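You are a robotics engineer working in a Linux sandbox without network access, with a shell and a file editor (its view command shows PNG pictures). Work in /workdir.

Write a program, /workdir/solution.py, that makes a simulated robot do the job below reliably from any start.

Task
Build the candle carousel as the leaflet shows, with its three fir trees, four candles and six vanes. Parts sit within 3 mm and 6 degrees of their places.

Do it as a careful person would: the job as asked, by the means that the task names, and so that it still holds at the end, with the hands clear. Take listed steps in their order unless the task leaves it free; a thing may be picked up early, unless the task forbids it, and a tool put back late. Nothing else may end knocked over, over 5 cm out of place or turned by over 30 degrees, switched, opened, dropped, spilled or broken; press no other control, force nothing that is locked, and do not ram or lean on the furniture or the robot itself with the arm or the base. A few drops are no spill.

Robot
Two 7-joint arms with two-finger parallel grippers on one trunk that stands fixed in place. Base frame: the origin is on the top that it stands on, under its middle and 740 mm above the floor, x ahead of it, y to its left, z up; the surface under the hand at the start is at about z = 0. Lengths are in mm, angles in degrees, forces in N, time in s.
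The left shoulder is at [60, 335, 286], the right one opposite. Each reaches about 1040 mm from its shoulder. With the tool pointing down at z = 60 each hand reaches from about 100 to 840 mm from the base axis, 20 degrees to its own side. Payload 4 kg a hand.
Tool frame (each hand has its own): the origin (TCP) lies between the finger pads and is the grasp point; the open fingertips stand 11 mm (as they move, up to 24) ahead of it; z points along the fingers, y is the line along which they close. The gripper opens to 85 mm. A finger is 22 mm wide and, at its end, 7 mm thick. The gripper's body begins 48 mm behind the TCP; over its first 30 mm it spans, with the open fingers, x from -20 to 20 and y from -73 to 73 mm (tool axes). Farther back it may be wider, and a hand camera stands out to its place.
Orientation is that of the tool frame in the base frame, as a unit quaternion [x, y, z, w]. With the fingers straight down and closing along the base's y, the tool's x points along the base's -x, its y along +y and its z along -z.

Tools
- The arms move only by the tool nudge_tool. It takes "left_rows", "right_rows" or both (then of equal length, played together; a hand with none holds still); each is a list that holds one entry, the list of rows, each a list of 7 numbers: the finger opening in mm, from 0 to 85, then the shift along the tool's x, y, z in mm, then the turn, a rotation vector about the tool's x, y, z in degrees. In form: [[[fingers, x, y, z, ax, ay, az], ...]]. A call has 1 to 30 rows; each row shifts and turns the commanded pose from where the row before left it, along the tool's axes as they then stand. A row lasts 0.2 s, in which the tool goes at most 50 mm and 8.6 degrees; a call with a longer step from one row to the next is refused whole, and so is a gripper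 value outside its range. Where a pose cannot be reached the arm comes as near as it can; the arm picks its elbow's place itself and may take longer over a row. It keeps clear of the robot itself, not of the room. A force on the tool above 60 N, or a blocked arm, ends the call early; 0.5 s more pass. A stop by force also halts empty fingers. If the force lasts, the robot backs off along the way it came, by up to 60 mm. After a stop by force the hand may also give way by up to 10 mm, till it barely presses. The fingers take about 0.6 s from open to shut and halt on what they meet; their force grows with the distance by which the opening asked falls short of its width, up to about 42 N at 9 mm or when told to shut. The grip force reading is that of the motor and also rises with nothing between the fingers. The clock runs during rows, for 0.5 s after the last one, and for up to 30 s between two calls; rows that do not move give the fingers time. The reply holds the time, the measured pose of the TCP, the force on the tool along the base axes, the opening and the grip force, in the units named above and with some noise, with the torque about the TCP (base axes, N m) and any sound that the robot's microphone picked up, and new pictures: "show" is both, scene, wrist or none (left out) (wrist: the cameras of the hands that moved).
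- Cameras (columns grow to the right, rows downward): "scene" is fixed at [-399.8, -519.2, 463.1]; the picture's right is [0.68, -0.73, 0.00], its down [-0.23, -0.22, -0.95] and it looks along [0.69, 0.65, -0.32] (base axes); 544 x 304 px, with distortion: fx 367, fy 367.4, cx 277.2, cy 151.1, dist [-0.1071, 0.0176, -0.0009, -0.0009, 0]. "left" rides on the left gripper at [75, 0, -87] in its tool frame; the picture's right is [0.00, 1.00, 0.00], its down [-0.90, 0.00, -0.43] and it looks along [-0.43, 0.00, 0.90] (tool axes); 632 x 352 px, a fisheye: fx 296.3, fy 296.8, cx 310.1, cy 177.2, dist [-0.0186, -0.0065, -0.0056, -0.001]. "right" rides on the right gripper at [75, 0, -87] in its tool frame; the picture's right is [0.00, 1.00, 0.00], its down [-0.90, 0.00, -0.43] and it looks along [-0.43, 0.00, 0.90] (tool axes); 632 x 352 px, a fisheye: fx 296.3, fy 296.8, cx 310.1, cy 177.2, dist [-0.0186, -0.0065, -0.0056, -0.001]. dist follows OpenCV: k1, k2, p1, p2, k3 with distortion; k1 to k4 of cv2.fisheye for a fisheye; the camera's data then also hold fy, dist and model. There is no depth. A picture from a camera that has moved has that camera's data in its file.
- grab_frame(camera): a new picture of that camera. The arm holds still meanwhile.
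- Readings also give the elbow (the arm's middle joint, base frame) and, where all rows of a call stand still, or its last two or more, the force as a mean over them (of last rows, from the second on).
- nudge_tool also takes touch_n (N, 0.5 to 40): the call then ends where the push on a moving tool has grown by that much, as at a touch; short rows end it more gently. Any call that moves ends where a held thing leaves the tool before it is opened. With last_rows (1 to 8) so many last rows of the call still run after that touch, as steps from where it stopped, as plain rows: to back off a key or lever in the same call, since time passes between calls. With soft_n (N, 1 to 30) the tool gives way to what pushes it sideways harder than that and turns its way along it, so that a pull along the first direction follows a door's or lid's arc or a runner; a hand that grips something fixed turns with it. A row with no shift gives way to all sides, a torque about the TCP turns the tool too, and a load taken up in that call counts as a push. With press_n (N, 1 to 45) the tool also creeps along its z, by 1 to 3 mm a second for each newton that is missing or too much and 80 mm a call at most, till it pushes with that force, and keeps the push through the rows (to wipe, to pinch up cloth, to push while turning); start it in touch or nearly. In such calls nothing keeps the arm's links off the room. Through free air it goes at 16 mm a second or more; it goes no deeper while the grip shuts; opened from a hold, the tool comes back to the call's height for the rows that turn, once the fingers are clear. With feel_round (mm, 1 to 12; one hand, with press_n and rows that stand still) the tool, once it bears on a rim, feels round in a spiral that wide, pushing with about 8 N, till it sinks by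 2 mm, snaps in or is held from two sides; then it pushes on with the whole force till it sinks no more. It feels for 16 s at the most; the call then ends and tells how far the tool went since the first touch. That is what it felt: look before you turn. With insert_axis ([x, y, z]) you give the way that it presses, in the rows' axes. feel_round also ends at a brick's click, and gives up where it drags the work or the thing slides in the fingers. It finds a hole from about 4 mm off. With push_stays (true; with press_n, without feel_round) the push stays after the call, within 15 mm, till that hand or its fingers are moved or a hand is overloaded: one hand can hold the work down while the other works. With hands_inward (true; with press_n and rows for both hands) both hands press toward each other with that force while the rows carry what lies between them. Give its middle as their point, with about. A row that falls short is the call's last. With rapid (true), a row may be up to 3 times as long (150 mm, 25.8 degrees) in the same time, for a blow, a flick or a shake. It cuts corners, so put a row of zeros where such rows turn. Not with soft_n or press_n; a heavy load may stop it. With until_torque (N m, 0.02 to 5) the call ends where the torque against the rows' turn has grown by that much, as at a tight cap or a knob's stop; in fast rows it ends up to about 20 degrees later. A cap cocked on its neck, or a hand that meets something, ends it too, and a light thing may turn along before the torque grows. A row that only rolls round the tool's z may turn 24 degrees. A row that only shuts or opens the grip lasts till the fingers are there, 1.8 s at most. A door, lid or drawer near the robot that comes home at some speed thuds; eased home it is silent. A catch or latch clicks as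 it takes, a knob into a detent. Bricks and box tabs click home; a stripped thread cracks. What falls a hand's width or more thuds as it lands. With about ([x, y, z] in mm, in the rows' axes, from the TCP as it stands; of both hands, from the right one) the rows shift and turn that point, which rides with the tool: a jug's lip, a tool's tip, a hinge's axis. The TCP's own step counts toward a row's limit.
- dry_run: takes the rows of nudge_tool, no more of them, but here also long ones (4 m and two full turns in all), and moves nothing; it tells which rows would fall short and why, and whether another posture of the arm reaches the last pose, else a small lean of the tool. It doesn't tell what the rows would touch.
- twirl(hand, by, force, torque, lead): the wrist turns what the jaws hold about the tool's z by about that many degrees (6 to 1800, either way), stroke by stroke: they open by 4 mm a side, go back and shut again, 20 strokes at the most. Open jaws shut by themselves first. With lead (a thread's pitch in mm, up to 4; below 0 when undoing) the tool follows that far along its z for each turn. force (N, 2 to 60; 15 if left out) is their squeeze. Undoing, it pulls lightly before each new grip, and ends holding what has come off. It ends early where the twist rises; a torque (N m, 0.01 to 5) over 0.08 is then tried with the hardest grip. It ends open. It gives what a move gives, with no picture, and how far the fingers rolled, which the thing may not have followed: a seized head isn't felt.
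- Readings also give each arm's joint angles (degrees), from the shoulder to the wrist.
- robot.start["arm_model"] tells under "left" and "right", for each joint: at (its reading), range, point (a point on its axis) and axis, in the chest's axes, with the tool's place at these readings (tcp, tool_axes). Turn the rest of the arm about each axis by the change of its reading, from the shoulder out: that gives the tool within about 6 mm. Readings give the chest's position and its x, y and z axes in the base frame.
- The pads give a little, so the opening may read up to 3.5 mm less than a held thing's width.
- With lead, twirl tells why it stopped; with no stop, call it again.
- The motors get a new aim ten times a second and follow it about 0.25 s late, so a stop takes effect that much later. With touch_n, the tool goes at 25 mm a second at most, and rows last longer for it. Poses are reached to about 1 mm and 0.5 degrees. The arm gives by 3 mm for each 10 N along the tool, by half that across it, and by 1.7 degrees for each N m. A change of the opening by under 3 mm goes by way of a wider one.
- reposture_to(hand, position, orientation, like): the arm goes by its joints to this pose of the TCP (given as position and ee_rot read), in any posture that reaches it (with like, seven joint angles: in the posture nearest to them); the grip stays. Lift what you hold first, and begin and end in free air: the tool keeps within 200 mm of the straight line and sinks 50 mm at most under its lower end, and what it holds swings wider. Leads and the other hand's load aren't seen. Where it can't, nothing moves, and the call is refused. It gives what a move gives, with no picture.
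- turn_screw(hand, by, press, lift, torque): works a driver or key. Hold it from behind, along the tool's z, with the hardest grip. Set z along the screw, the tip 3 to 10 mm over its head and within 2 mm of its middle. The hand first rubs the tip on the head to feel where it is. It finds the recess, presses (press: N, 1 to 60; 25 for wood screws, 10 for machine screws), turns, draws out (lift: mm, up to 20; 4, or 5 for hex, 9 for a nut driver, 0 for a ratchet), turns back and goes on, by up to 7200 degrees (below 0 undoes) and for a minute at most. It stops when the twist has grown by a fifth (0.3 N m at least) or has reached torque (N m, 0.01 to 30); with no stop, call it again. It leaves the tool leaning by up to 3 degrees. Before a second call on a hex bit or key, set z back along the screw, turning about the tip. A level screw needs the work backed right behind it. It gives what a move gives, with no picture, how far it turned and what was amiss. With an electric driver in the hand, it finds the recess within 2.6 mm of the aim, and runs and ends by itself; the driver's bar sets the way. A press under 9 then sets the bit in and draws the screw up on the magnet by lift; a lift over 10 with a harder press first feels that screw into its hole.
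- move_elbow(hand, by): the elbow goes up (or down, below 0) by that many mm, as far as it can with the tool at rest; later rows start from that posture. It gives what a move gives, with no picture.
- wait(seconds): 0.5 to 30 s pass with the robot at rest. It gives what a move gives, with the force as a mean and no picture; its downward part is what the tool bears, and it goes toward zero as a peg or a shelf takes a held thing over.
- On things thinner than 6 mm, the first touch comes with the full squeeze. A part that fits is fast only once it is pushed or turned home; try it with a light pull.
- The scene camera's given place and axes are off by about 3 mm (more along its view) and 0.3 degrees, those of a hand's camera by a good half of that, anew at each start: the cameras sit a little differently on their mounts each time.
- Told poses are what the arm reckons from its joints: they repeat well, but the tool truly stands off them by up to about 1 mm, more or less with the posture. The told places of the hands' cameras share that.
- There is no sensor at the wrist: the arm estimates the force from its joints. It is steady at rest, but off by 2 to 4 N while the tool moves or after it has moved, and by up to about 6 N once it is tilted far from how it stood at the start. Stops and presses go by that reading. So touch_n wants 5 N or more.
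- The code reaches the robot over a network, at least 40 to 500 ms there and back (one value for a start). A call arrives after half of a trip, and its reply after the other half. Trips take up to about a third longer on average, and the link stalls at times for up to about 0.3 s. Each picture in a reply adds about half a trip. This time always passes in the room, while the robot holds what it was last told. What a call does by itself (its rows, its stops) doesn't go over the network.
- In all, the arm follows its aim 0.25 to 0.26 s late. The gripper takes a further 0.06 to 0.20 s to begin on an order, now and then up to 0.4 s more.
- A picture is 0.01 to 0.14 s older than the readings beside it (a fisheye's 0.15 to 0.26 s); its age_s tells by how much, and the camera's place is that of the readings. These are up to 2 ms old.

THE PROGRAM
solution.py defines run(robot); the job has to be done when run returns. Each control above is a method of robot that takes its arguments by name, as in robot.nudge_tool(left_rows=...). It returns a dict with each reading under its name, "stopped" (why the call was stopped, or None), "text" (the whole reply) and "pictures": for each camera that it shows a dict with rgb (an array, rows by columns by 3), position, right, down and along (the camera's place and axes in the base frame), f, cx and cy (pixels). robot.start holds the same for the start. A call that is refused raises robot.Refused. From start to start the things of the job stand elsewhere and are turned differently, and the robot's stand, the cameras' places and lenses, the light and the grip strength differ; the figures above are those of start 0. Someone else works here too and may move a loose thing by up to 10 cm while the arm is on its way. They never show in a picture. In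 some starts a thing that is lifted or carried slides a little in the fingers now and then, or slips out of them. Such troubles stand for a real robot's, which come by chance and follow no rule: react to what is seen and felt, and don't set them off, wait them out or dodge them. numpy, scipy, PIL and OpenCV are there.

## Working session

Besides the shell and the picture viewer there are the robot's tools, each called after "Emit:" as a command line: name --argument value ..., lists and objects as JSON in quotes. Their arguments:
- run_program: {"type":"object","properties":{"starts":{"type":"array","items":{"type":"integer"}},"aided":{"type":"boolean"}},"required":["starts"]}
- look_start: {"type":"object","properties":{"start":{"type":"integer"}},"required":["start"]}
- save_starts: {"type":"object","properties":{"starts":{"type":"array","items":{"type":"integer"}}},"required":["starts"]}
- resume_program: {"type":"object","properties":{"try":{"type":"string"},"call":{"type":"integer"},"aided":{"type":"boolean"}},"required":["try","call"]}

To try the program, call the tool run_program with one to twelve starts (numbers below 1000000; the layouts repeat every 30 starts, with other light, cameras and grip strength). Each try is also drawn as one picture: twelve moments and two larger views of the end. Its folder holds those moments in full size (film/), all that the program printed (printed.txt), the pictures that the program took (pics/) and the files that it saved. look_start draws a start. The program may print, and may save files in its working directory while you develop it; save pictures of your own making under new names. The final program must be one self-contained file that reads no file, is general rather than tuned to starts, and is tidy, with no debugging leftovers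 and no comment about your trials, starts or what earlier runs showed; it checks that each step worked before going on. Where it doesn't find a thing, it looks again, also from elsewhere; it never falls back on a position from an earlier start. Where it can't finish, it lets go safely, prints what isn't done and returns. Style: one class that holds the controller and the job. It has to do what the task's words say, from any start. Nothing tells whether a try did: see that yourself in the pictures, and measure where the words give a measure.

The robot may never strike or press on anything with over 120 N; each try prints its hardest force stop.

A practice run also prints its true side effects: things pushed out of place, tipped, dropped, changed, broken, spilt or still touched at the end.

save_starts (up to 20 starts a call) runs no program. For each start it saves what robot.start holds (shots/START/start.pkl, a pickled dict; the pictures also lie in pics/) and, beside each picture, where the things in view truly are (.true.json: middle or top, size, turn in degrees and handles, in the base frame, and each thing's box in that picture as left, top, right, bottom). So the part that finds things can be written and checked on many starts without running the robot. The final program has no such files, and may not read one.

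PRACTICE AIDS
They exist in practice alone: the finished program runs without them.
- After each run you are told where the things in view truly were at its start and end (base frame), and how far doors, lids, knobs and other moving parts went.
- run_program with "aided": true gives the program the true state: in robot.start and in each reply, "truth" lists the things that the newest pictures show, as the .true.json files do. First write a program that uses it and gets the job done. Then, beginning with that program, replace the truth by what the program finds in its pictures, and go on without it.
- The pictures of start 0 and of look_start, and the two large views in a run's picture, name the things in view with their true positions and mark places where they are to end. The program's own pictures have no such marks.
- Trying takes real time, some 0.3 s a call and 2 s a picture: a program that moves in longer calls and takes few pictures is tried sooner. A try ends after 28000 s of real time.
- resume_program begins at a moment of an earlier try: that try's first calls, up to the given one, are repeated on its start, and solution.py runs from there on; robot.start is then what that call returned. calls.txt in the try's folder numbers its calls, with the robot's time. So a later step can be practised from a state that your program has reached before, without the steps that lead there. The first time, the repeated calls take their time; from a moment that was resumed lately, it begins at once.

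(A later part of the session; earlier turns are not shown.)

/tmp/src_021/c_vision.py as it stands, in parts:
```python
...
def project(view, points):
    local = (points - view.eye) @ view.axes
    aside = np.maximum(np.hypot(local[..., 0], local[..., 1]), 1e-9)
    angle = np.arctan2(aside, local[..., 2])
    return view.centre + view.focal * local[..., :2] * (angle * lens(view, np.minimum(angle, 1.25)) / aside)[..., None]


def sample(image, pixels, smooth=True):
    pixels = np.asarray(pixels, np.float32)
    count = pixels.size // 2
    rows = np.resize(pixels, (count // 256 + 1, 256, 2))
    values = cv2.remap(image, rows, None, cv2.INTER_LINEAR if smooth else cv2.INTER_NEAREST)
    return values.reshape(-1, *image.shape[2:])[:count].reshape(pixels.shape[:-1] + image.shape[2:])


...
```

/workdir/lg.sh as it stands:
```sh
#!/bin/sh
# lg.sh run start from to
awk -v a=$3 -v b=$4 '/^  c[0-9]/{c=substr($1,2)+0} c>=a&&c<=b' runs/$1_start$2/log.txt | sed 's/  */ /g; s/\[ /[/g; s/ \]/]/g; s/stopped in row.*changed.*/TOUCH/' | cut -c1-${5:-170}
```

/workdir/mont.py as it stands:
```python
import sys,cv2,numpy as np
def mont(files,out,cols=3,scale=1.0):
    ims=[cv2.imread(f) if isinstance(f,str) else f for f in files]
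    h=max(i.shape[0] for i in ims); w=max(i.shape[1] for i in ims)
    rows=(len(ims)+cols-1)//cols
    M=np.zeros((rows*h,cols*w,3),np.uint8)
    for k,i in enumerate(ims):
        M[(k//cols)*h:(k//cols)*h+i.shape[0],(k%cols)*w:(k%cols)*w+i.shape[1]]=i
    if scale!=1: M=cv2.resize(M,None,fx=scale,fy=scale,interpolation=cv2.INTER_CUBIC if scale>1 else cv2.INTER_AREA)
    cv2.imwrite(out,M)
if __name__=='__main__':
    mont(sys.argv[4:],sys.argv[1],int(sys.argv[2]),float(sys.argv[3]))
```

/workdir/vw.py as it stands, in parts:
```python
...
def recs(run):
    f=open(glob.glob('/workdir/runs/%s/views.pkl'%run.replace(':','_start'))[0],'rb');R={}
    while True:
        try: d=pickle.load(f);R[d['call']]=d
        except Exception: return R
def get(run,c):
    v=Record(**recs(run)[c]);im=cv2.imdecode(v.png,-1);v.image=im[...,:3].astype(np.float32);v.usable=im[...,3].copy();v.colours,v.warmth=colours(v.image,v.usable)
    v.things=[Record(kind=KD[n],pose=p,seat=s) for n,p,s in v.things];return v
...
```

View /workdir/runs/022_start179/film.png

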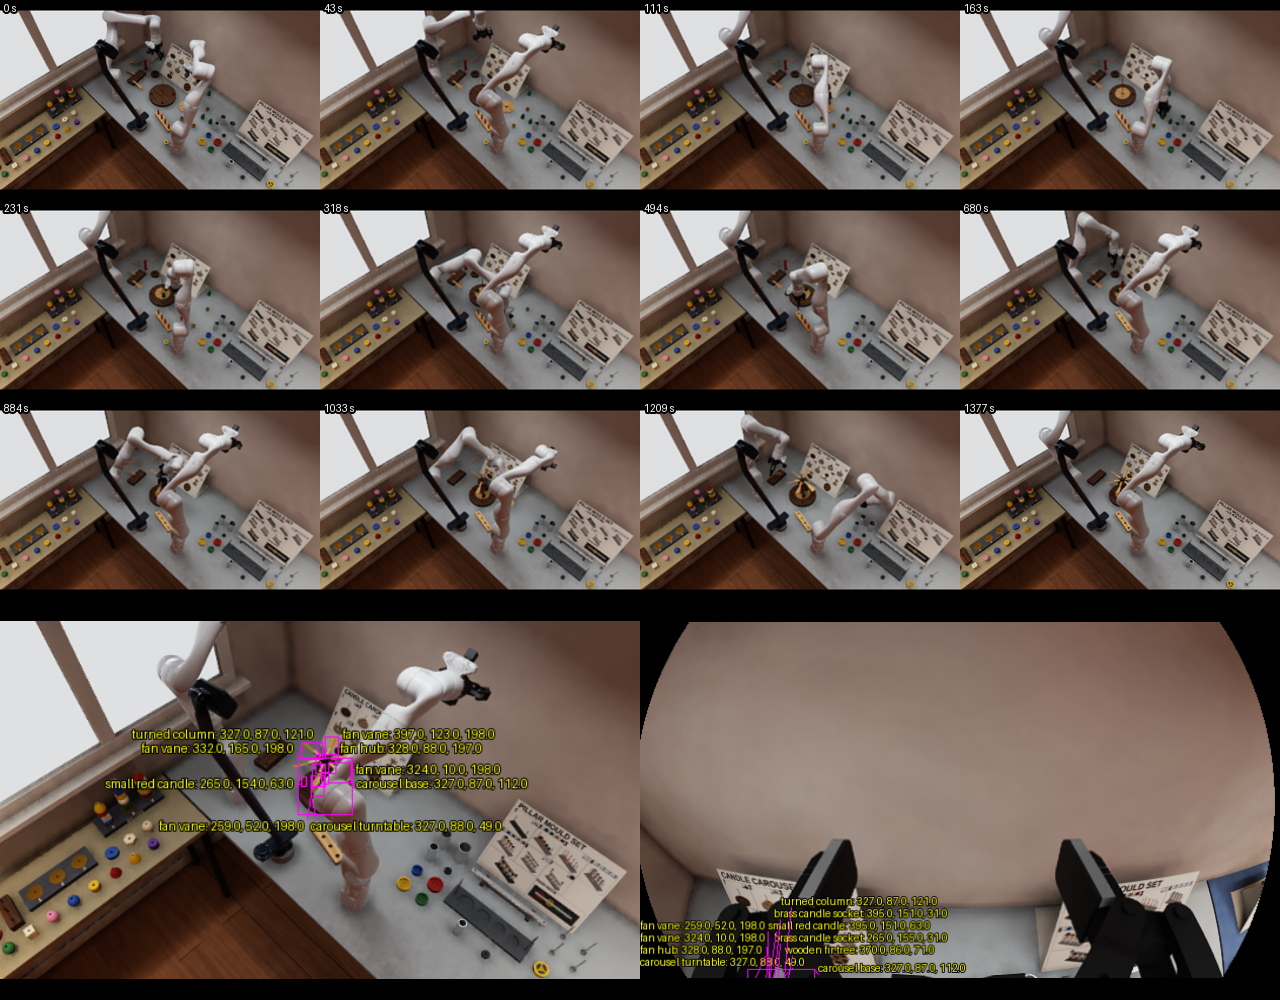

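Emit:
run_program --starts '[180,182,184,185,187,188,190,193,194,196,198,201]'

```text
start 180: the program ran to its end; ended at 1400 s after 754 calls; force stops 0; side effects: none; picture: runs/023_start180/film.png
truly, at the start (base frame, mm): carousel base middle [380.0, 181.0, 112.0], turned -90.0 degrees; carousel turntable middle [457.0, -91.0, 17.0], turned -87.0 degrees; wooden fir tree middle [569.0, -281.0, 35.0], turned -174.0 degrees; wooden fir tree middle [414.0, -299.0, 35.0], turned 0.0 degrees; wooden fir tree middle [343.0, -102.0, 35.0], turned -3.0 degrees; brass candle socket middle [282.0, -174.0, 15.0], turned 47.0 degrees; small red candle middle [130.0, 27.0, 47.0], turned -56.0 degrees; brass candle socket middle [370.0, -194.0, 15.0], turned -7.0 degrees; small red candle middle [158.0, -14.0, 47.0], turned -56.0 degrees; brass candle socket middle [296.0, 5.0, 15.0], turned 145.0 degrees; small red candle middle [186.0, -55.0, 47.0], turned -56.0 degrees; brass candle socket middle [620.0, -164.0, 15.0], turned -147.0 degrees; small red candle middle [214.0, -97.0, 47.0], turned -56.0 degrees; turned column middle [465.0, 515.0, 55.0], turned 34.0 degrees; fan hub middle [493.0, 371.0, 21.0], turned -98.0 degrees; fan vane middle [196.0, 352.0, 11.0], turned -94.0 degrees
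truly, at the end (base frame, mm): carousel base middle [380.0, 180.0, 112.0], turned -90.0 degrees; carousel turntable middle [379.0, 181.0, 49.0], turned -98.0 degrees; wooden fir tree middle [345.0, 207.0, 71.0], turned -62.0 degrees; wooden fir tree middle [374.0, 138.0, 71.0], turned -157.0 degrees; wooden fir tree middle [420.0, 197.0, 71.0], turned -41.0 degrees; brass candle socket middle [445.0, 245.0, 31.0], turned 173.0 degrees; brass candle socket middle [314.0, 116.0, 31.0], turned 142.0 degrees; small red candle middle [446.0, 245.0, 63.0], turned 33.0 degrees; brass candle socket middle [445.0, 115.0, 31.0], turned 176.0 degrees; small red candle middle [314.0, 115.0, 63.0], turned -26.0 degrees; brass candle socket middle [315.0, 246.0, 31.0], turned -175.0 degrees; small red candle middle [314.0, 247.0, 63.0], turned 94.0 degrees; turned column middle [379.0, 180.0, 121.0], turned 5.0 degrees; fan hub middle [379.0, 180.0, 197.0], turned -121.0 degrees; fan vane middle [417.0, 113.0, 198.0], turned -61.0 degrees; fan vane middle [419.0, 247.0, 198.0], turned 59.0 degrees

start 182: the program ran to its end; ended at 1218 s after 655 calls; force stops 0; side effects: none; picture: runs/023_start182/film.png
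truly, at the start (base frame, mm): carousel base middle [401.0, 245.0, 112.0], turned -91.0 degrees; carousel turntable middle [466.0, 39.0, 17.0], turned -90.0 degrees; wooden fir tree middle [649.0, -46.0, 35.0], turned -176.0 degrees; wooden fir tree middle [355.0, 83.0, 35.0], turned -26.0 degrees; wooden fir tree middle [454.0, -165.0, 35.0], turned 76.0 degrees; brass candle socket middle [160.0, 151.0, 15.0], turned -87.0 degrees; small red candle middle [240.0, 44.0, 47.0], turned -74.0 degrees; brass candle socket middle [109.0, -47.0, 15.0], turned 114.0 degrees; small red candle middle [254.0, -4.0, 47.0], turned -74.0 degrees; brass candle socket middle [579.0, -142.0, 15.0], turned -121.0 degrees; small red candle middle [268.0, -52.0, 47.0], turned -74.0 degrees; brass candle socket middle [499.0, -104.0, 15.0], turned -22.0 degrees; small red candle middle [282.0, -100.0, 47.0], turned -74.0 degrees; turned column middle [465.0, 453.0, 55.0], turned -102.0 degrees; fan hub middle [190.0, 363.0, 21.0], turned 124.0 degrees; fan vane middle [265.0, 639.0, 11.0], turned 67.0 degrees
truly, at the end (base frame, mm): carousel base middle [401.0, 245.0, 112.0], turned -90.0 degrees; carousel turntable middle [401.0, 245.0, 49.0], turned -60.0 degrees; wooden fir tree middle [357.0, 244.0, 71.0], turned -177.0 degrees; wooden fir tree middle [423.0, 207.0, 71.0], turned 3.0 degrees; wooden fir tree middle [422.0, 282.0, 71.0], turned 107.0 degrees; brass candle socket middle [466.0, 179.0, 31.0], turned -140.0 degrees; small red candle middle [335.0, 181.0, 63.0], turned -44.0 degrees; brass candle socket middle [466.0, 310.0, 31.0], turned 140.0 degrees; small red candle middle [466.0, 310.0, 63.0], turned -74.0 degrees; brass candle socket middle [337.0,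 311.0, 31.0], turned 145.0 degrees; small red candle middle [466.0, 179.0, 63.0], turned -74.0 degrees; brass candle socket middle [335.0, 181.0, 31.0], turned -112.0 degrees; small red candle middle [336.0, 311.0, 63.0], turned 46.0 degrees; turned column middle [400.0, 245.0, 121.0], turned -174.0 degrees; fan hub middle [401.0, 244.0, 197.0], turned 28.0 degrees; fan vane middle [398.0, 167.0, 198.0], turned -92.0 degrees

start 184: the program ran to its end; ended at 1172 s after 629 calls; force stops 0; side effects: none; picture: runs/023_start184/film.png
truly, at the start (base frame, mm): carousel base middle [379.0, 45.0, 112.0], turned -90.0 degrees; carousel turntable middle [404.0, -207.0, 17.0], turned 8.0 degrees; wooden fir tree middle [593.0, -201.0, 35.0], turned 123.0 degrees; wooden fir tree middle [546.0, -303.0, 35.0], turned -91.0 degrees; wooden fir tree middle [446.0, -399.0, 35.0], turned -128.0 degrees; brass candle socket middle [201.0, 55.0, 15.0], turned 166.0 degrees; small red candle middle [250.0, -120.0, 47.0], turned -91.0 degrees; brass candle socket middle [137.0, -42.0, 15.0], turned 17.0 degrees; small red candle middle [249.0, -170.0, 47.0], turned -91.0 degrees; brass candle socket middle [236.0, -344.0, 15.0], turned -93.0 degrees; small red candle middle [249.0, -220.0, 47.0], turned -91.0 degrees; brass candle socket middle [414.0, -319.0, 15.0], turned -140.0 degrees; small red candle middle [248.0, -270.0, 47.0], turned -91.0 degrees; turned column middle [506.0, 493.0, 55.0], turned 62.0 degrees; fan hub middle [587.0, 381.0, 21.0], turned -91.0 degrees; fan vane middle [347.0, 430.0, 29.0], turned 79.0 degrees
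truly, at the end (base frame, mm): carousel base middle [379.0, 45.0, 112.0], turned -90.0 degrees; carousel turntable middle [379.0, 45.0, 49.0], turned 90.0 degrees; wooden fir tree middle [379.0, 88.0, 71.0], turned 28.0 degrees; wooden fir tree middle [341.0, 24.0, 71.0], turned -8.0 degrees; brass candle socket middle [314.0, -19.0, 31.0], turned 168.0 degrees; small red candle middle [314.0, -19.0, 63.0], turned -91.0 degrees; brass candle socket middle [314.0, 111.0, 31.0], turned -43.0 degrees; small red candle middle [444.0, -19.0, 63.0], turned -91.0 degrees; brass candle socket middle [445.0, -19.0, 31.0], turned 145.0 degrees; small red candle middle [444.0, 110.0, 63.0], turned -11.0 degrees; brass candle socket middle [444.0, 110.0, 31.0], turned 158.0 degrees; small red candle middle [314.0, 111.0, 63.0], turned -2.0 degrees; fan hub middle [379.0, 46.0, 197.0], turned -179.0 degrees; fan vane middle [456.0, 46.0, 198.0], turned 1.0 degrees; fan vane middle [341.0, -22.0, 198.0], turned -119.0 degrees; fan vane middle [417.0, 113.0, 198.0], turned 61.0 degrees

start 185: the program ran to its end; ended at 1399 s after 649 calls; force stops 0; side effects: none; picture: runs/023_start185/film.png
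truly, at the start (base frame, mm): carousel base middle [394.0, 353.0, 112.0], turned -96.0 degrees; carousel turntable middle [631.0, 17.0, 17.0], turned -154.0 degrees; wooden fir tree middle [347.0, 135.0, 35.0], turned -42.0 degrees; wooden fir tree middle [448.0, 2.0, 35.0], turned -97.0 degrees; wooden fir tree middle [119.0, 43.0, 35.0], turned 88.0 degrees; brass candle socket middle [288.0, -32.0, 15.0], turned 63.0 degrees; small red candle middle [212.0, 256.0, 47.0], turned -116.0 degrees; brass candle socket middle [325.0, 69.0, 15.0], turned -153.0 degrees; small red candle middle [190.0, 211.0, 47.0], turned -116.0 degrees; brass candle socket middle [276.0, 185.0, 15.0], turned -7.0 degrees; small red candle middle [168.0, 166.0, 47.0], turned -116.0 degrees; brass candle socket middle [478.0, -90.0, 15.0], turned 72.0 degrees; small red candle middle [147.0, 121.0, 47.0], turned -116.0 degrees; turned column middle [158.0, 746.0, 55.0], turned 73.0 degrees; fan hub middle [504.0, 560.0, 21.0], turned -90.0 degrees; fan vane middle [189.0, 404.0, 11.0], turned 49.0 degrees
truly, at the end (base frame, mm): carousel base middle [394.0, 353.0, 112.0], turned -96.0 degrees; carousel turntable middle [394.0, 353.0, 49.0], turned -95.0 degrees; wooden fir tree middle [390.0, 310.0, 71.0], turned -49.0 degrees; wooden fir tree middle [359.0, 378.0, 71.0], turned -12.0 degrees; wooden fir tree middle [434.0, 371.0, 71.0], turned 141.0 degrees; brass candle socket middle [336.0, 425.0, 31.0], turned 146.0 degrees; small red candle middle [323.0, 296.0, 63.0], turned -122.0 degrees; brass candle socket middle [467.0, 411.0, 31.0], turned -10.0 degrees; small red candle middle [467.0, 411.0, 63.0], turned -2.0 degrees; brass candle socket middle [452.0, 281.0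, 31.0], turned -15.0 degrees; small red candle middle [452.0, 280.0, 63.0], turned -92.0 degrees; brass candle socket middle [323.0, 296.0, 31.0], turned -28.0 degrees; small red candle middle [336.0, 426.0, 63.0], turned -32.0 degrees; turned column middle [394.0, 353.0, 121.0], turned -30.0 degrees; fan hub middle [394.0, 353.0, 197.0], turned -98.0 degrees; fan vane middle [322.0, 325.0, 198.0], turned -158.0 degrees

start 187: the program ran to its end; ended at 1127 s after 627 calls; force stops 0; side effects: none; picture: runs/023_start187/film.png
truly, at the start (base frame, mm): carousel base middle [340.0, 204.0, 112.0], turned -91.0 degrees; carousel turntable middle [419.0, -30.0, 17.0], turned -90.0 degrees; wooden fir tree middle [571.0, -82.0, 35.0], turned 50.0 degrees; wooden fir tree middle [329.0, -153.0, 35.0], turned 16.0 degrees; wooden fir tree middle [430.0, -153.0, 35.0], turned 59.0 degrees; brass candle socket middle [160.0, 252.0, 15.0], turned -78.0 degrees; small red candle middle [141.0, 136.0, 47.0], turned -102.0 degrees; brass candle socket middle [523.0, -210.0, 15.0], turned 80.0 degrees; small red candle middle [131.0, 87.0, 47.0], turned -102.0 degrees; brass candle socket middle [263.0, -43.0, 15.0], turned -52.0 degrees; small red candle middle [121.0, 38.0, 47.0], turned -102.0 degrees; brass candle socket middle [255.0, -202.0, 15.0], turned -23.0 degrees; small red candle middle [110.0, -11.0, 47.0], turned -102.0 degrees; turned column middle [623.0, 484.0, 55.0], turned 51.0 degrees; fan hub middle [454.0, 410.0, 21.0], turned -90.0 degrees; fan vane middle [73.0, 537.0, 11.0], turned -40.0 degrees
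truly, at the end (base frame, mm): carousel base middle [340.0, 204.0, 112.0], turned -91.0 degrees; carousel turntable middle [340.0, 205.0, 49.0], turned -91.0 degrees; wooden fir tree middle [302.0, 227.0, 71.0], turned -72.0 degrees; wooden fir tree middle [378.0, 226.0, 71.0], turned -16.0 degrees; wooden fir tree middle [339.0, 162.0, 71.0], turned -63.0 degrees; brass candle socket middle [273.0, 142.0, 31.0], turned -143.0 degrees; small red candle middle [273.0, 142.0, 63.0], turned -103.0 degrees; brass candle socket middle [276.0, 272.0, 31.0], turned 76.0 degrees; small red candle middle [404.0, 137.0, 63.0], turned -43.0 degrees; brass candle socket middle [404.0, 137.0, 31.0], turned -25.0 degrees; small red candle middle [407.0, 269.0, 63.0], turned -43.0 degrees; brass candle socket middle [407.0, 268.0, 31.0], turned 66.0 degrees; small red candle middle [276.0, 272.0, 63.0], turned 17.0 degrees; turned column middle [339.0, 204.0, 121.0], turned 19.0 degrees; fan hub middle [340.0, 204.0, 197.0], turned 178.0 degrees; fan vane middle [262.0, 207.0, 198.0], turned 178.0 degrees

start 188: the program ran to its end; ended at 1514 s after 761 calls; force stops 0; side effects: none; picture: runs/023_start188/film.png
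truly, at the start (base frame, mm): carousel base middle [376.0, -47.0, 112.0], turned -97.0 degrees; carousel turntable middle [427.0, -307.0, 17.0], turned 86.0 degrees; wooden fir tree middle [362.0, -488.0, 35.0], turned 41.0 degrees; wooden fir tree middle [617.0, -385.0, 35.0], turned 49.0 degrees; wooden fir tree middle [629.0, -452.0, 35.0], turned -171.0 degrees; brass candle socket middle [178.0, -175.0, 15.0], turned -73.0 degrees; small red candle middle [267.0, -270.0, 47.0], turned -85.0 degrees; brass candle socket middle [584.0, -323.0, 15.0], turned 126.0 degrees; small red candle middle [271.0, -320.0, 47.0], turned -85.0 degrees; brass candle socket middle [223.0, -487.0, 15.0], turned 118.0 degrees; small red candle middle [275.0, -370.0, 47.0], turned -85.0 degrees; brass candle socket middle [445.0, -424.0, 15.0], turned 72.0 degrees; small red candle middle [279.0, -419.0, 47.0], turned -85.0 degrees; turned column middle [659.0, 280.0, 55.0], turned 47.0 degrees; fan hub middle [494.0, 190.0, 21.0], turned -97.0 degrees; fan vane middle [172.0, 280.0, 11.0], turned -135.0 degrees
truly, at the end (base frame, mm): carousel base middle [376.0, -47.0, 112.0], turned -97.0 degrees; carousel turntable middle [376.0, -46.0, 49.0], turned 83.0 degrees; wooden fir tree middle [382.0, -3.0, 71.0], turned 63.0 degrees; wooden fir tree middle [411.0, -73.0, 71.0], turned -108.0 degrees; wooden fir tree middle [336.0, -63.0, 71.0], turned 92.0 degrees; brass candle socket middle [449.0, 10.0, 31.0], turned -21.0 degrees; small red candle middle [321.0, 27.0, 63.0], turned -33.0 degrees; brass candle socket middle [304.0, -103.0, 31.0], turned 88.0 degrees; small red candle middle [450.0, 10.0, 63.0], turned -33.0 degrees; brass candle socket middle [320.0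, 27.0, 31.0], turned -130.0 degrees; small red candle middle [304.0, -103.0, 63.0], turned -3.0 degrees; brass candle socket middle [433.0, -120.0, 31.0], turned -55.0 degrees; small red candle middle [433.0, -120.0, 63.0], turned -3.0 degrees; turned column middle [376.0, -47.0, 121.0], turned 45.0 degrees; fan hub middle [376.0, -47.0, 197.0], turned -98.0 degrees; fan vane middle [387.0, 30.0, 198.0], turned 82.0 degrees

start 190: the program ran to its end; ended at 1393 s after 696 calls; force stops 0; side effects: none; picture: runs/023_start190/film.png
truly, at the start (base frame, mm): carousel base middle [391.0, -46.0, 112.0], turned -84.0 degrees; carousel turntable middle [453.0, -333.0, 17.0], turned -100.0 degrees; wooden fir tree middle [596.0, -368.0, 35.0], turned 99.0 degrees; wooden fir tree middle [327.0, -470.0, 35.0], turned -153.0 degrees; wooden fir tree middle [595.0, -306.0, 35.0], turned 37.0 degrees; brass candle socket middle [224.0, -216.0, 15.0], turned 62.0 degrees; small red candle middle [319.0, -217.0, 47.0], turned -95.0 degrees; brass candle socket middle [681.0, -328.0, 15.0], turned 33.0 degrees; small red candle middle [315.0, -267.0, 47.0], turned -95.0 degrees; brass candle socket middle [641.0, -496.0, 15.0], turned 139.0 degrees; small red candle middle [311.0, -317.0, 47.0], turned -95.0 degrees; brass candle socket middle [420.0, -473.0, 15.0], turned 67.0 degrees; small red candle middle [307.0, -366.0, 47.0], turned -95.0 degrees; turned column middle [513.0, 292.0, 55.0], turned 80.0 degrees; fan hub middle [494.0, 176.0, 21.0], turned -85.0 degrees; fan vane middle [460.0, 302.0, 11.0], turned 74.0 degrees
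truly, at the end (base frame, mm): carousel base middle [391.0, -46.0, 112.0], turned -84.0 degrees; carousel turntable middle [391.0, -46.0, 49.0], turned -24.0 degrees; wooden fir tree middle [356.0, -72.0, 71.0], turned 75.0 degrees; wooden fir tree middle [386.0, -3.0, 71.0], turned -88.0 degrees; wooden fir tree middle [430.0, -64.0, 71.0], turned 103.0 degrees; brass candle socket middle [449.0, 26.0, 31.0], turned 126.0 degrees; small red candle middle [333.0, -119.0, 63.0], turned -89.0 degrees; brass candle socket middle [463.0, -104.0, 31.0], turned 104.0 degrees; small red candle middle [463.0, -104.0, 63.0], turned -59.0 degrees; brass candle socket middle [333.0, -119.0, 31.0], turned 115.0 degrees; small red candle middle [319.0, 10.0, 63.0], turned 1.0 degrees; brass candle socket middle [319.0, 11.0, 31.0], turned 164.0 degrees; small red candle middle [449.0, 26.0, 63.0], turned -59.0 degrees; turned column middle [390.0, -47.0, 121.0], turned 56.0 degrees; fan hub middle [390.0, -47.0, 197.0], turned -84.0 degrees; fan vane middle [398.0, -124.0, 198.0], turned -84.0 degrees

start 193: the program ran to its end; ended at 1426 s after 727 calls; force stops 0; side effects: none; picture: runs/023_start193/film.png
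truly, at the start (base frame, mm): carousel base middle [363.0, 44.0, 112.0], turned -87.0 degrees; carousel turntable middle [464.0, -162.0, 17.0], turned -92.0 degrees; wooden fir tree middle [354.0, -243.0, 35.0], turned 164.0 degrees; wooden fir tree middle [409.0, -324.0, 35.0], turned -124.0 degrees; wooden fir tree middle [605.0, -227.0, 35.0], turned -113.0 degrees; brass candle socket middle [277.0, -405.0, 15.0], turned 140.0 degrees; small red candle middle [286.0, -119.0, 47.0], turned -88.0 degrees; brass candle socket middle [485.0, -374.0, 15.0], turned -95.0 degrees; small red candle middle [288.0, -169.0, 47.0], turned -88.0 degrees; brass candle socket middle [364.0, -159.0, 15.0], turned 178.0 degrees; small red candle middle [290.0, -219.0, 47.0], turned -88.0 degrees; brass candle socket middle [208.0, -100.0, 15.0], turned 158.0 degrees; small red candle middle [292.0, -269.0, 47.0], turned -88.0 degrees; turned column middle [472.0, 391.0, 55.0], turned 81.0 degrees; fan hub middle [498.0, 289.0, 21.0], turned -88.0 degrees; fan vane middle [184.0, 71.0, 11.0], turned -90.0 degrees
truly, at the end (base frame, mm): carousel base middle [363.0, 44.0, 112.0], turned -87.0 degrees; carousel turntable middle [363.0, 44.0, 49.0], turned 3.0 degrees; wooden fir tree middle [340.0, 81.0, 71.0], turned 3.0 degrees; wooden fir tree middle [343.0, 5.0, 71.0], turned -141.0 degrees; brass candle socket middle [294.0, 106.0, 31.0], turned -128.0 degrees; small red candle middle [300.0, -25.0, 63.0], turned -85.0 degrees; brass candle socket middle [301.0, -25.0, 31.0], turned 65.0 degrees; small red candle middle [431.0, -18.0, 63.0], turned -115.0 degrees; brass candle socket middle [425.0, 112.0, 31.0], turned -125.0 degrees; small red candle middle [294.0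, 106.0, 63.0], turned -25.0 degrees; brass candle socket middle [431.0, -18.0, 31.0], turned 130.0 degrees; small red candle middle [425.0, 113.0, 63.0], turned -114.0 degrees; turned column middle [363.0, 43.0, 121.0], turned -5.0 degrees; fan hub middle [363.0, 43.0, 197.0], turned -112.0 degrees; fan vane middle [334.0, -29.0, 198.0], turned -112.0 degrees; fan vane middle [315.0, 104.0, 198.0], turned 128.0 degrees

start 194: the program ran to its end; ended at 1409 s after 731 calls; force stops 0; side effects: none; picture: runs/023_start194/film.png
truly, at the start (base frame, mm): carousel base middle [404.0, 36.0, 112.0], turned 3.0 degrees; carousel turntable middle [469.0, -180.0, 17.0], turned -90.0 degrees; wooden fir tree middle [287.0, -382.0, 35.0], turned -162.0 degrees; wooden fir tree middle [584.0, -254.0, 35.0], turned 12.0 degrees; wooden fir tree middle [319.0, -139.0, 35.0], turned -97.0 degrees; brass candle socket middle [342.0, -274.0, 15.0], turned -34.0 degrees; small red candle middle [237.0, -101.0, 47.0], turned -94.0 degrees; brass candle socket middle [251.0, 31.0, 15.0], turned -161.0 degrees; small red candle middle [233.0, -151.0, 47.0], turned -94.0 degrees; brass candle socket middle [373.0, -422.0, 15.0], turned 5.0 degrees; small red candle middle [230.0, -201.0, 47.0], turned -94.0 degrees; brass candle socket middle [420.0, -302.0, 15.0], turned 51.0 degrees; small red candle middle [226.0, -251.0, 47.0], turned -94.0 degrees; turned column middle [386.0, 199.0, 55.0], turned -163.0 degrees; fan hub middle [659.0, 327.0, 21.0], turned -83.0 degrees; fan vane middle [274.0, 405.0, 29.0], turned 87.0 degrees
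truly, at the end (base frame, mm): carousel base middle [403.0, 36.0, 112.0], turned 3.0 degrees; carousel turntable middle [403.0, 35.0, 49.0], turned -24.0 degrees; wooden fir tree middle [368.0, 10.0, 71.0], turned -36.0 degrees; wooden fir tree middle [398.0, 79.0, 71.0], turned -41.0 degrees; wooden fir tree middle [443.0, 18.0, 71.0], turned 179.0 degrees; brass candle socket middle [471.0, -27.0, 31.0], turned -61.0 degrees; small red candle middle [341.0, -33.0, 63.0], turned -122.0 degrees; brass candle socket middle [466.0, 104.0, 31.0], turned -126.0 degrees; small red candle middle [472.0, -27.0, 63.0], turned -62.0 degrees; brass candle socket middle [341.0, -33.0, 31.0], turned 129.0 degrees; brass candle socket middle [336.0, 98.0, 31.0], turned 96.0 degrees; small red candle middle [336.0, 99.0, 63.0], turned -31.0 degrees; turned column middle [403.0, 36.0, 121.0], turned 139.0 degrees; fan hub middle [404.0, 36.0, 197.0], turned -179.0 degrees; fan vane middle [481.0, 37.0, 198.0], turned 1.0 degrees; fan vane middle [441.0, 103.0, 198.0], turned 61.0 degrees

start 196: the program ran to its end; ended at 1184 s after 638 calls; force stops 0; side effects: none; picture: runs/023_start196/film.png
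truly, at the start (base frame, mm): carousel base middle [250.0, 251.0, 112.0], turned 86.0 degrees; carousel turntable middle [434.0, 31.0, 17.0], turned -112.0 degrees; wooden fir tree middle [501.0, -212.0, 35.0], turned -116.0 degrees; wooden fir tree middle [586.0, -34.0, 35.0], turned -17.0 degrees; wooden fir tree middle [614.0, -120.0, 35.0], turned -48.0 degrees; brass candle socket middle [423.0, 214.0, 15.0], turned 179.0 degrees; small red candle middle [292.0, 30.0, 47.0], turned -82.0 degrees; brass candle socket middle [90.0, 164.0, 15.0], turned -110.0 degrees; small red candle middle [298.0, -20.0, 47.0], turned -82.0 degrees; brass candle socket middle [126.0, -49.0, 15.0], turned -107.0 degrees; small red candle middle [305.0, -69.0, 47.0], turned -82.0 degrees; brass candle socket middle [417.0, -82.0, 15.0], turned -82.0 degrees; small red candle middle [312.0, -119.0, 47.0], turned -82.0 degrees; turned column middle [480.0, 608.0, 55.0], turned -103.0 degrees; fan hub middle [558.0, 600.0, 21.0], turned -5.0 degrees; fan vane middle [596.0, 508.0, 11.0], turned -20.0 degrees
truly, at the end (base frame, mm): carousel base middle [250.0, 251.0, 112.0], turned 86.0 degrees; carousel turntable middle [250.0, 251.0, 49.0], turned -123.0 degrees; wooden fir tree middle [227.0, 215.0, 71.0], turned 31.0 degrees; wooden fir tree middle [293.0, 249.0, 71.0], turned 99.0 degrees; wooden fir tree middle [230.0, 290.0, 71.0], turned -111.0 degrees; brass candle socket middle [180.0, 191.0, 31.0], turned 24.0 degrees; small red candle middle [310.0, 181.0, 63.0], turned -56.0 degrees; brass candle socket middle [310.0, 181.0, 31.0], turned -115.0 degrees; small red candle middle [320.0, 312.0, 63.0], turned 3.0 degrees; brass candle socket middle [320.0, 311.0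, 31.0], turned 11.0 degrees; small red candle middle [180.0, 191.0, 63.0], turned 34.0 degrees; brass candle socket middle [190.0, 321.0, 31.0], turned -54.0 degrees; small red candle middle [191.0, 321.0, 63.0], turned -86.0 degrees; turned column middle [250.0, 251.0, 121.0], turned 164.0 degrees; fan hub middle [250.0, 251.0, 197.0], turned -92.0 degrees; fan vane middle [316.0, 210.0, 198.0], turned -32.0 degrees

start 198: the program ran to its end; ended at 1385 s after 655 calls; force stops 0; side effects: none; picture: runs/023_start198/film.png
truly, at the start (base frame, mm): carousel base middle [386.0, 436.0, 112.0], turned -88.0 degrees; carousel turntable middle [465.0, 129.0, 17.0], turned 2.0 degrees; wooden fir tree middle [140.0, 49.0, 35.0], turned 163.0 degrees; wooden fir tree middle [578.0, 127.0, 35.0], turned 63.0 degrees; wooden fir tree middle [81.0, 192.0, 35.0], turned 120.0 degrees; brass candle socket middle [292.0, 47.0, 15.0], turned -23.0 degrees; small red candle middle [251.0, 266.0, 47.0], turned -91.0 degrees; brass candle socket middle [478.0, 241.0, 15.0], turned 83.0 degrees; small red candle middle [249.0, 216.0, 47.0], turned -91.0 degrees; brass candle socket middle [124.0, 266.0, 15.0], turned 180.0 degrees; small red candle middle [248.0, 166.0, 47.0], turned -91.0 degrees; brass candle socket middle [534.0, 5.0, 15.0], turned -162.0 degrees; small red candle middle [247.0, 116.0, 47.0], turned -91.0 degrees; turned column middle [496.0, 816.0, 55.0], turned 158.0 degrees; fan hub middle [495.0, 655.0, 21.0], turned -91.0 degrees; fan vane middle [82.0, 623.0, 11.0], turned -124.0 degrees
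truly, at the end (base frame, mm): carousel base middle [386.0, 436.0, 112.0], turned -88.0 degrees; carousel turntable middle [386.0, 436.0, 49.0], turned 30.0 degrees; wooden fir tree middle [423.0, 458.0, 71.0], turned -166.0 degrees; wooden fir tree middle [348.0, 458.0, 71.0], turned -86.0 degrees; wooden fir tree middle [386.0, 393.0, 71.0], turned 92.0 degrees; brass candle socket middle [454.0, 373.0, 31.0], turned -23.0 degrees; small red candle middle [454.0, 373.0, 63.0], turned -120.0 degrees; brass candle socket middle [318.0, 499.0, 31.0], turned -125.0 degrees; small red candle middle [450.0, 504.0, 63.0], turned -30.0 degrees; brass candle socket middle [449.0, 504.0, 31.0], turned 36.0 degrees; small red candle middle [323.0, 368.0, 63.0], turned -90.0 degrees; brass candle socket middle [323.0, 369.0, 31.0], turned 114.0 degrees; small red candle middle [318.0, 499.0, 63.0], turned 0.0 degrees; turned column middle [386.0, 436.0, 121.0], turned 99.0 degrees; fan hub middle [386.0, 436.0, 197.0], turned -120.0 degrees; fan vane middle [347.0, 503.0, 198.0], turned 120.0 degrees

start 201: the program ran to its end; ended at 938 s after 361 calls; force stops 0; side effects: none; picture: runs/023_start201/film.png
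truly, at the start (base frame, mm): carousel base middle [348.0, 81.0, 112.0], turned -81.0 degrees; carousel turntable middle [397.0, -150.0, 17.0], turned -91.0 degrees; wooden fir tree middle [540.0, -194.0, 35.0], turned -103.0 degrees; wooden fir tree middle [275.0, -111.0, 35.0], turned -52.0 degrees; wooden fir tree middle [435.0, -316.0, 35.0], turned 12.0 degrees; brass candle socket middle [287.0, -261.0, 15.0], turned 66.0 degrees; small red candle middle [181.0, -95.0, 47.0], turned -79.0 degrees; brass candle socket middle [102.0, 38.0, 15.0], turned 67.0 degrees; small red candle middle [191.0, -144.0, 47.0], turned -79.0 degrees; brass candle socket middle [314.0, -352.0, 15.0], turned -174.0 degrees; small red candle middle [201.0, -193.0, 47.0], turned -79.0 degrees; brass candle socket middle [497.0, -301.0, 15.0], turned -63.0 degrees; small red candle middle [211.0, -242.0, 47.0], turned -79.0 degrees; turned column middle [148.0, 312.0, 55.0], turned 7.0 degrees; fan hub middle [441.0, 280.0, 21.0], turned -99.0 degrees; fan vane middle [138.0, 443.0, 11.0], turned 16.0 degrees
truly, at the end (base frame, mm): carousel base middle [348.0, 81.0, 112.0], turned -81.0 degrees; carousel turntable middle [348.0, 82.0, 49.0], turned -20.0 degrees; wooden fir tree middle [340.0, 125.0, 71.0], turned 56.0 degrees; wooden fir tree middle [388.0, 67.0, 71.0], turned -163.0 degrees; wooden fir tree middle [314.0, 54.0, 71.0], turned -158.0 degrees; brass candle socket middle [422.0, 27.0, 31.0], turned 14.0 degrees; small red candle middle [181.0, -95.0, 47.0], turned -79.0 degrees; brass candle socket middle [403.0, 156.0, 31.0], turned 106.0 degrees; small red candle middle [191.0, -144.0, 47.0], turned -79.0 degrees; brass candle socket middle [400.0, -384.0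, 15.0], turned 178.0 degrees; small red candle middle [201.0, -193.0, 47.0], turned -79.0 degrees; brass candle socket middle [273.0, 136.0, 31.0], turned -24.0 degrees; turned column middle [148.0, 312.0, 55.0], turned 7.0 degrees; fan hub middle [441.0, 280.0, 21.0], turned -99.0 degrees; fan vane middle [138.0, 443.0, 11.0], turned 16.0 degrees; fan vane middle [235.0, 603.0, 11.0], turned 106.0 degrees
```

```bash
cd /workdir && python3 st.py 023 2>&1 | grep -v '!!arm' | cut -c1-170 | head -130
```

```text
== 023_start180
  71 SEEK got 0.72 [186.3 -54. 8.6] [-0. 0. -0.] cpu 6
  90 locate turntable 0.75 [-1.  -0.5 -0.1] [-0.  -0.  -6.1]
  751 !! inspected: least 0.53 candle, highest 1.3 socket vanes [182.3 182.5 182.3 182.3 181.3 183.5]
  754 !! The carousel is built.
  END 1400 s sim, 1819 s real, 754 calls | in 20 meet 12 setd 0 ref 0 vane@505:-0.9/9 vane@673:-0.8/9
== 023_start182
  151 locate socket 0.43 [1.5 2.1 0.2] [0. 0. 0.]
  652 !! inspected: least 0.59 candle, highest 1.1 turntable vanes [183.2 182.3 183. 183.1 181.6 182.7]
  655 !! The carousel is built.
  END 1218 s sim, 1668 s real, 655 calls | in 20 meet 10 setd 0 ref 0
== 023_start184
  189 !! Setback: the right hand did not get hold of the socket
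  202 SEEK got 0.79 [ 507.1 -343.5 0.2] [-0. -0. -0.] cpu 4
  627 !! inspected: least 0.55 tree, highest 1.4 socket vanes [181.8 181.5 182.8 182.5 181.6 182.1]
  629 !! The carousel is built.
  END 1172 s sim, 1615 s real, 629 calls | in 20 meet 6 setd 0 ref 0
== 023_start185
  209 locate socket 0.33 [0.3 0.3 0.3] [ 0.  0. -0.]
  646 locate tree 0.38 [-1.5  0.1 -1.2] [-0. -0. -0.]
  646 !! inspected: least 0.38 tree, highest 1.7 socket vanes [183. 182.9 181.9 181.7 182.2 182.6]
  649 !! The carousel is built.
  END 1398 s sim, 1751 s real, 649 calls | in 20 meet 10 setd 0 ref 0
== 023_start187
  624 !! inspected: least 0.49 tree, highest 1.1 tree vanes [182.5 181.9 182.1 182.4 182.3 182.8]
  627 !! The carousel is built.
  END 1127 s sim, 1604 s real, 627 calls | in 20 meet 8 setd 0 ref 0
== 023_start188
  37 !! Setback: the right hand did not get hold of the turntable
  50 SEEK got 0.87 [ 464.5 -220.5 0.4] [-35.3 -0. -0. ] cpu 21
  245 locate socket 0.38 [-0.2 -0.4  0.3] [ 0. -0. -0.]
  759 !! inspected: least 0.45 candle, highest 1.0 candle vanes [182.9 182.8 183.2 183.8 183.2 182.8]
  761 !! The carousel is built.
  END 1514 s sim, 2074 s real, 761 calls | in 20 meet 12 setd 0 ref 0
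== 023_start190
  47 SEEK got 0.69 [ 313. -271.4 -0. ] [-0. -0. -0.] cpu 4
  239 locate socket 0.43 [ 0.1 -0.4  0.6] [ 0. -0. -0.]
  261 locate candle 0.81 [4.1 7.9 0.3] [-0.  0.  0.]
  266 grip candle 0.98 [ 2.5  0.  -4.5] [ 0.   2.1 -0. ]
  694 !! inspected: least 0.49 candle, highest 1.5 tree vanes [182.9 182.7 182.6 182.7 183. 183.7]
  696 !! The carousel is built.
  END 1393 s sim, 1822 s real, 696 calls | in 20 meet 9 setd 0 ref 0 candle@272:-4.2/3
== 023_start193
  195 !! Setback: the right hand did not get hold of the socket
  208 SEEK got 0.83 [ 472.3 -317.1 -0.2] [ 0. -0. 0.] cpu 4
  348 locate hub 0.79 [-0.1 -0.1 -0.4] [0.  0.  6.2]
  375 grip vane 0.78 [ 3.3  0.5 -1.5] [-0.1  2.5  0.9]
  725 !! inspected: least 0.58 tree, highest 0.9 socket vanes [182.3 181.8 182.4 182.4 181.9 182.3]
  727 !! The carousel is built.
  END 1426 s sim, 1884 s real, 727 calls | in 20 meet 12 setd 0 ref 3
== 023_start194
  53 locate turntable 0.84 [ 0.9  0.5 -2.2] [ 0.  -0.   5.2]
  180 !! Setback: the right hand did not get hold of the socket
  194 SEEK got 0.79 [ 494.1 -344. -0.6] [-0. -0. -0.] cpu 4
  540 grip vane 0.91 [-0.2 -0.4 -2.2] [-4.1 -2.9 -0. ]
  729 locate candle 0.43 [-0.5  2.5 -1.3] [-0. -0. -0.]
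  729 locate vane 0.39 [-0.1  3.3  1.1] [ 0. -0.  0.]
  729 locate vane 0.44 [-2.2  1.6  2.7] [0. 0. 0.]
  729 !! inspected: least 0.39 vane, highest 1.5 tree vanes [181.7 182.9 184.3 184.3 184.1 184.1]
  731 !! The carousel is built.
  END 1409 s sim, 1838 s real, 731 calls | in 20 meet 10 setd 0 ref 0 tree@119:0.0/9 vane@422:0.2/9 vane@648:-0.4/9
== 023_start196
  196 locate socket 0.41 [-0.2 -0.2  0.7] [ 0.  0. -0.]
  224 locate socket 0.44 [0.3 1.1 0.8] [-0. -0.  0.]
  635 !! inspected: least 0.47 socket, highest 1.2 socket vanes [180.8 181.3 182.6 182.4 181.1 181.4]
  638 !! The carousel is built.
  END 1184 s sim, 1591 s real, 638 calls | in 20 meet 8 setd 0 ref 0
== 023_start198
  139 !! Setback: the left hand did not get hold of the socket
  152 SEEK got 0.64 [ 60.5 212.2 -0.8] [-0. -0. -0.] cpu 5
  653 !! inspected: least 0.57 vane, highest 1.5 socket vanes [182. 182.3 182.5 182.2 181.7 181.3]
  655 !! The carousel is built.
  END 1385 s sim, 1725 s real, 655 calls | in 20 meet 8 setd 0 ref 0
== 023_start201
  167 locate socket 0.00 [0. 0. 0.] [0. 0. 0.]
  167 !! Setback: the socket is not where it should be
  189 SEEK got 0.68 [ 399.9 -383.9 -0.6] [-0. -0. -0.] cpu 5
  212 !! SHOVE socket [ 399.9 -383.9 -0.6] [-0. -0. -0.] False cpu 5
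  212 !! Setback: no hand can get at the socket
  228 SEEK got 0.78 [ 399.8 -383.7 -0.5] [0. 0. 0.] cpu 4
  228 !! SHOVE socket [ 399.8 -383.7 -0.5] [0. 0. 0.] False cpu 5
  228 !! Setback: no hand can get at the socket
  238 SEEK got 0.83 [ 399.9 -383.8 -0.4] [0. 0. 0.] cpu 3
  238 !! SHOVE socket [ 399.9 -383.8 -0.4] [0. 0. 0.] False cpu 5
  238 !! Setback: no hand can get at the socket
  248 SEEK got 0.79 [ 399.7 -383.7 -0.5] [0. 0. 0.] cpu 3
  248 !! SHOVE socket [ 399.7 -383.7 -0.5] [0. 0. 0.] False cpu 5
  258 SEEK got 0.77 [ 399.8 -383.8 -0.4] [-0. 0. -0.] cpu 4
  258 !! SHOVE socket [ 399.8 -383.8 -0.4] [-0. 0. -0.] False cpu 6
  268 SEEK got 0.84 [ 399.8 -383.8 -0.5] [0. 0. 0.] cpu 3
  268 !! SHOVE socket [ 399.8 -383.8 -0.5] [0. 0. 0.] False cpu 6
  278 SEEK got 0.79 [ 399.7 -383.7 -0.6] [0. 0. 0.] cpu 3
  278 !! SHOVE socket [ 399.7 -383.7 -0.6] [0. 0. 0.] False cpu 5
  288 SEEK got 0.82 [ 399.8 -383.8 -0.5] [0. 0. 0.] cpu 3
  288 !! SHOVE socket [ 399.8 -383.8 -0.5] [0. 0. 0.] False cpu 6
  298 SEEK got 0.83 [ 399.9 -383.8 -0.6] [0. 0. 0.] cpu 3
  298 !! SHOVE socket [ 399.9 -383.8 -0.6] [0. 0. 0.] False cpu 5
  308 SEEK got 0.82 [ 399.8 -383.8 -0.7] [0. 0. 0.] cpu 3
  308 !! SHOVE socket [ 399.8 -383.8 -0.7] [0. 0. 0.] False cpu 5
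  318 SEEK got 0.78 [ 399.9 -383.6 -0.5] [0. 0. 0.] cpu 3
  318 !! SHOVE socket [ 399.9 -383.6 -0.5] [0. 0. 0.] False cpu 5
  328 SEEK got 0.79 [ 399.9 -383.7 -0.6] [0. 0. 0.] cpu 3
  328 !! SHOVE socket [ 399.9 -383.7 -0.6] [0. 0. 0.] False cpu 5
  338 SEEK got 0.78 [ 399.9 -383.7 -0.6] [0. 0. 0.] cpu 3
  338 !! SHOVE socket [ 399.9 -383.7 -0.6] [0. 0. 0.] False cpu 5
  348 SEEK got 0.76 [ 399.8 -383.7 -0.6] [ 0. 0. -0.] cpu 3
  348 !! SHOVE socket [ 399.8 -383.7 -0.6] [ 0. 0. -0.] False cpu 5
  358 SEEK got 0.81 [ 399.8 -383.7 -0.5] [ 0. 0. -0.] cpu 3
  358 !! SHOVE socket [ 399.8 -383.7 -0.5] [ 0. 0. -0.] False cpu 6
  361 !! Not done: 1 x socket, 4 x candle, 1 x column, 1 x hub, 6 x vane not in place.
  END 937 s sim, 1213 s real, 361 calls | in 7 meet 0 setd 0 ref 0
```

```bash
cd /workdir && grep -h "walls" runs/023_start201/log.txt; sh lg.sh 023 201 213 229 200 | grep -v " rep "; grep -n "look" runs/023_start201/log.txt | sed -n 1,8p
```

```text
walls 698.0 693.0
 c219 550s r gl [468. -423.9 310.] err [-0.1 0.1 0.2] F [0.6 0.9 -1.] gap 85.1 
 c220 look r
 c222 look r
 c225 look r
 c228 look r
SEEK got 0.78 [399.8 -383.7 -0.5] [0. 0. 0.] cpu 4
!! nopick socket [399.8 -383.7 -0.5] [0. 0. 0.]
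!! SHOVE socket [399.8 -383.7 -0.5] [0. 0. 0.] False cpu 5
!! Setback: no hand can get at the socket
SEEK socket [399.8 -383.7 -0.5] [0. 0. 0.]
12:  c11 look l
15:  c14 look l
18:  c17 look l
24:  c23 look r
27:  c26 look r
30:  c29 look r
62:  c35 look r
68:  c40 look r
```

```bash
cd /workdir && python3 vw.py 023:201 26 29 220 -l 26 29 220
```

```text
(no output)
```

View /workdir/v/a.png

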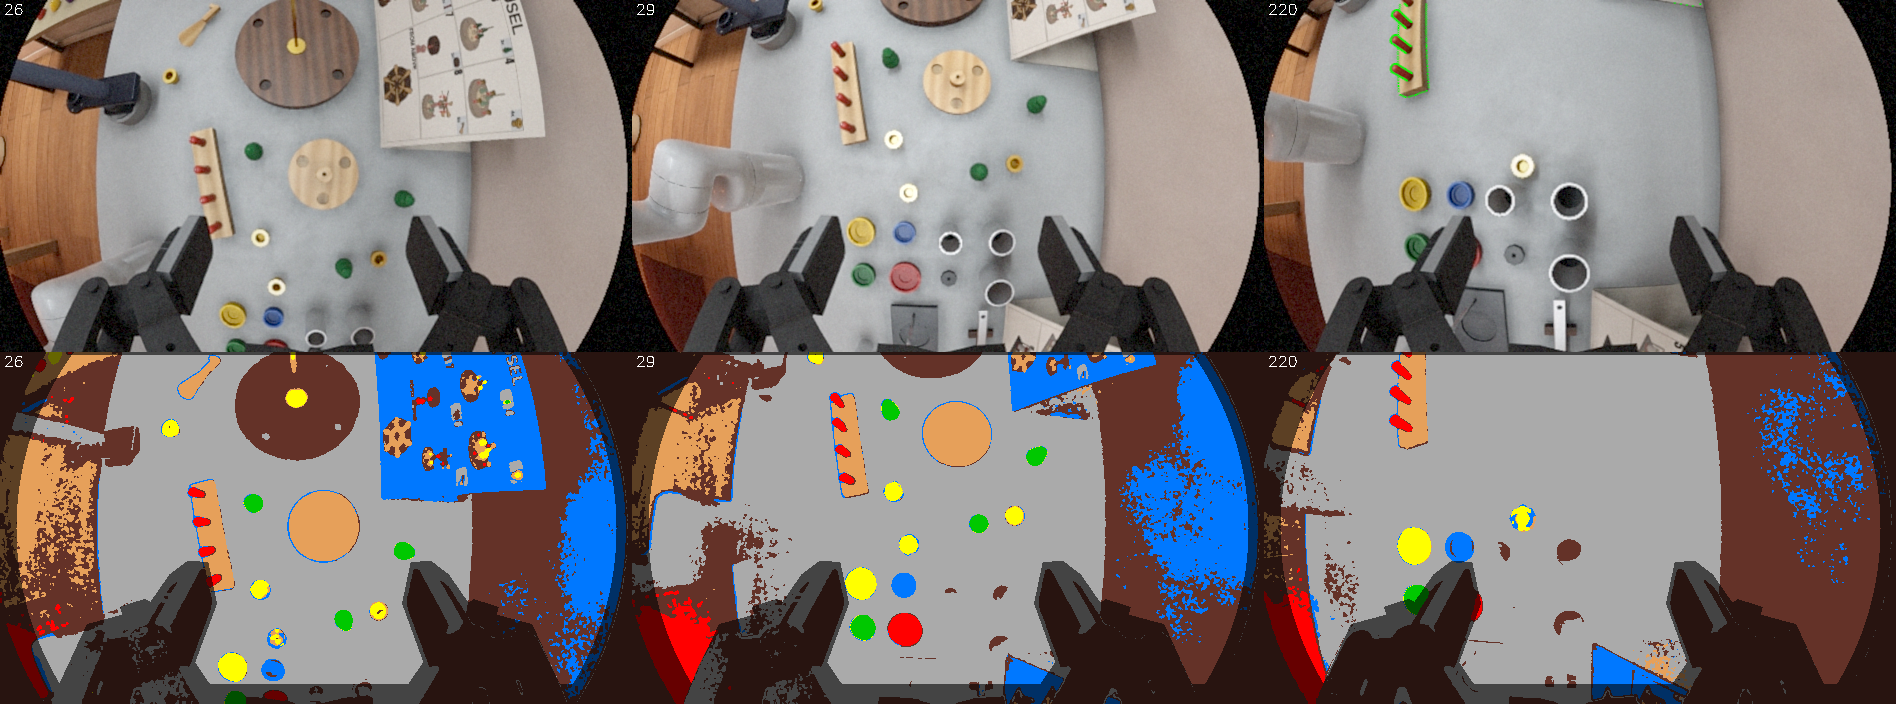

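```bash
cd /workdir && cat > t55.py <<'EOF'
from vw import *
runs=[r.split('/')[-1].replace('_start',':') for r in sorted(glob.glob('/workdir/runs/02[23]_start*'))]
ims=[]
for run in runs[:int(sys.argv[1])]:
    recs.cache_clear();R=recs(run);cs=sorted(R);back,side=R[cs[-1]]['walls']
    sv=[c for c in cs if not R[c]['things']]
    c=min(sv,key=lambda c:R[c]['eye'][1]);v=get(run,c)
    xs,ys=np.arange(back-720,back+10,1.6),np.arange(side-930,side-1330,-1.6)
    pts=np.stack([*np.meshgrid(xs,ys),np.zeros((len(ys),len(xs)))],-1)
    im=(255*(sample(v.image,project(v,pts))[...,::-1]/255)**.6).astype(np.uint8).copy()
    cv2.rectangle(im,(int(100/1.6),int(155/1.6)),(int(535/1.6),400),(0,0,255),1)
    cv2.putText(im,'%s L%d %d %d'%(run,int(run.split(':')[1])%30,back,side),(3,14),0,.5,(0,0,0));ims.append(im)
mont(ims,'/workdir/v/a.png',4)
EOF
python3 t55.py 16
```

```text
(no output)
```

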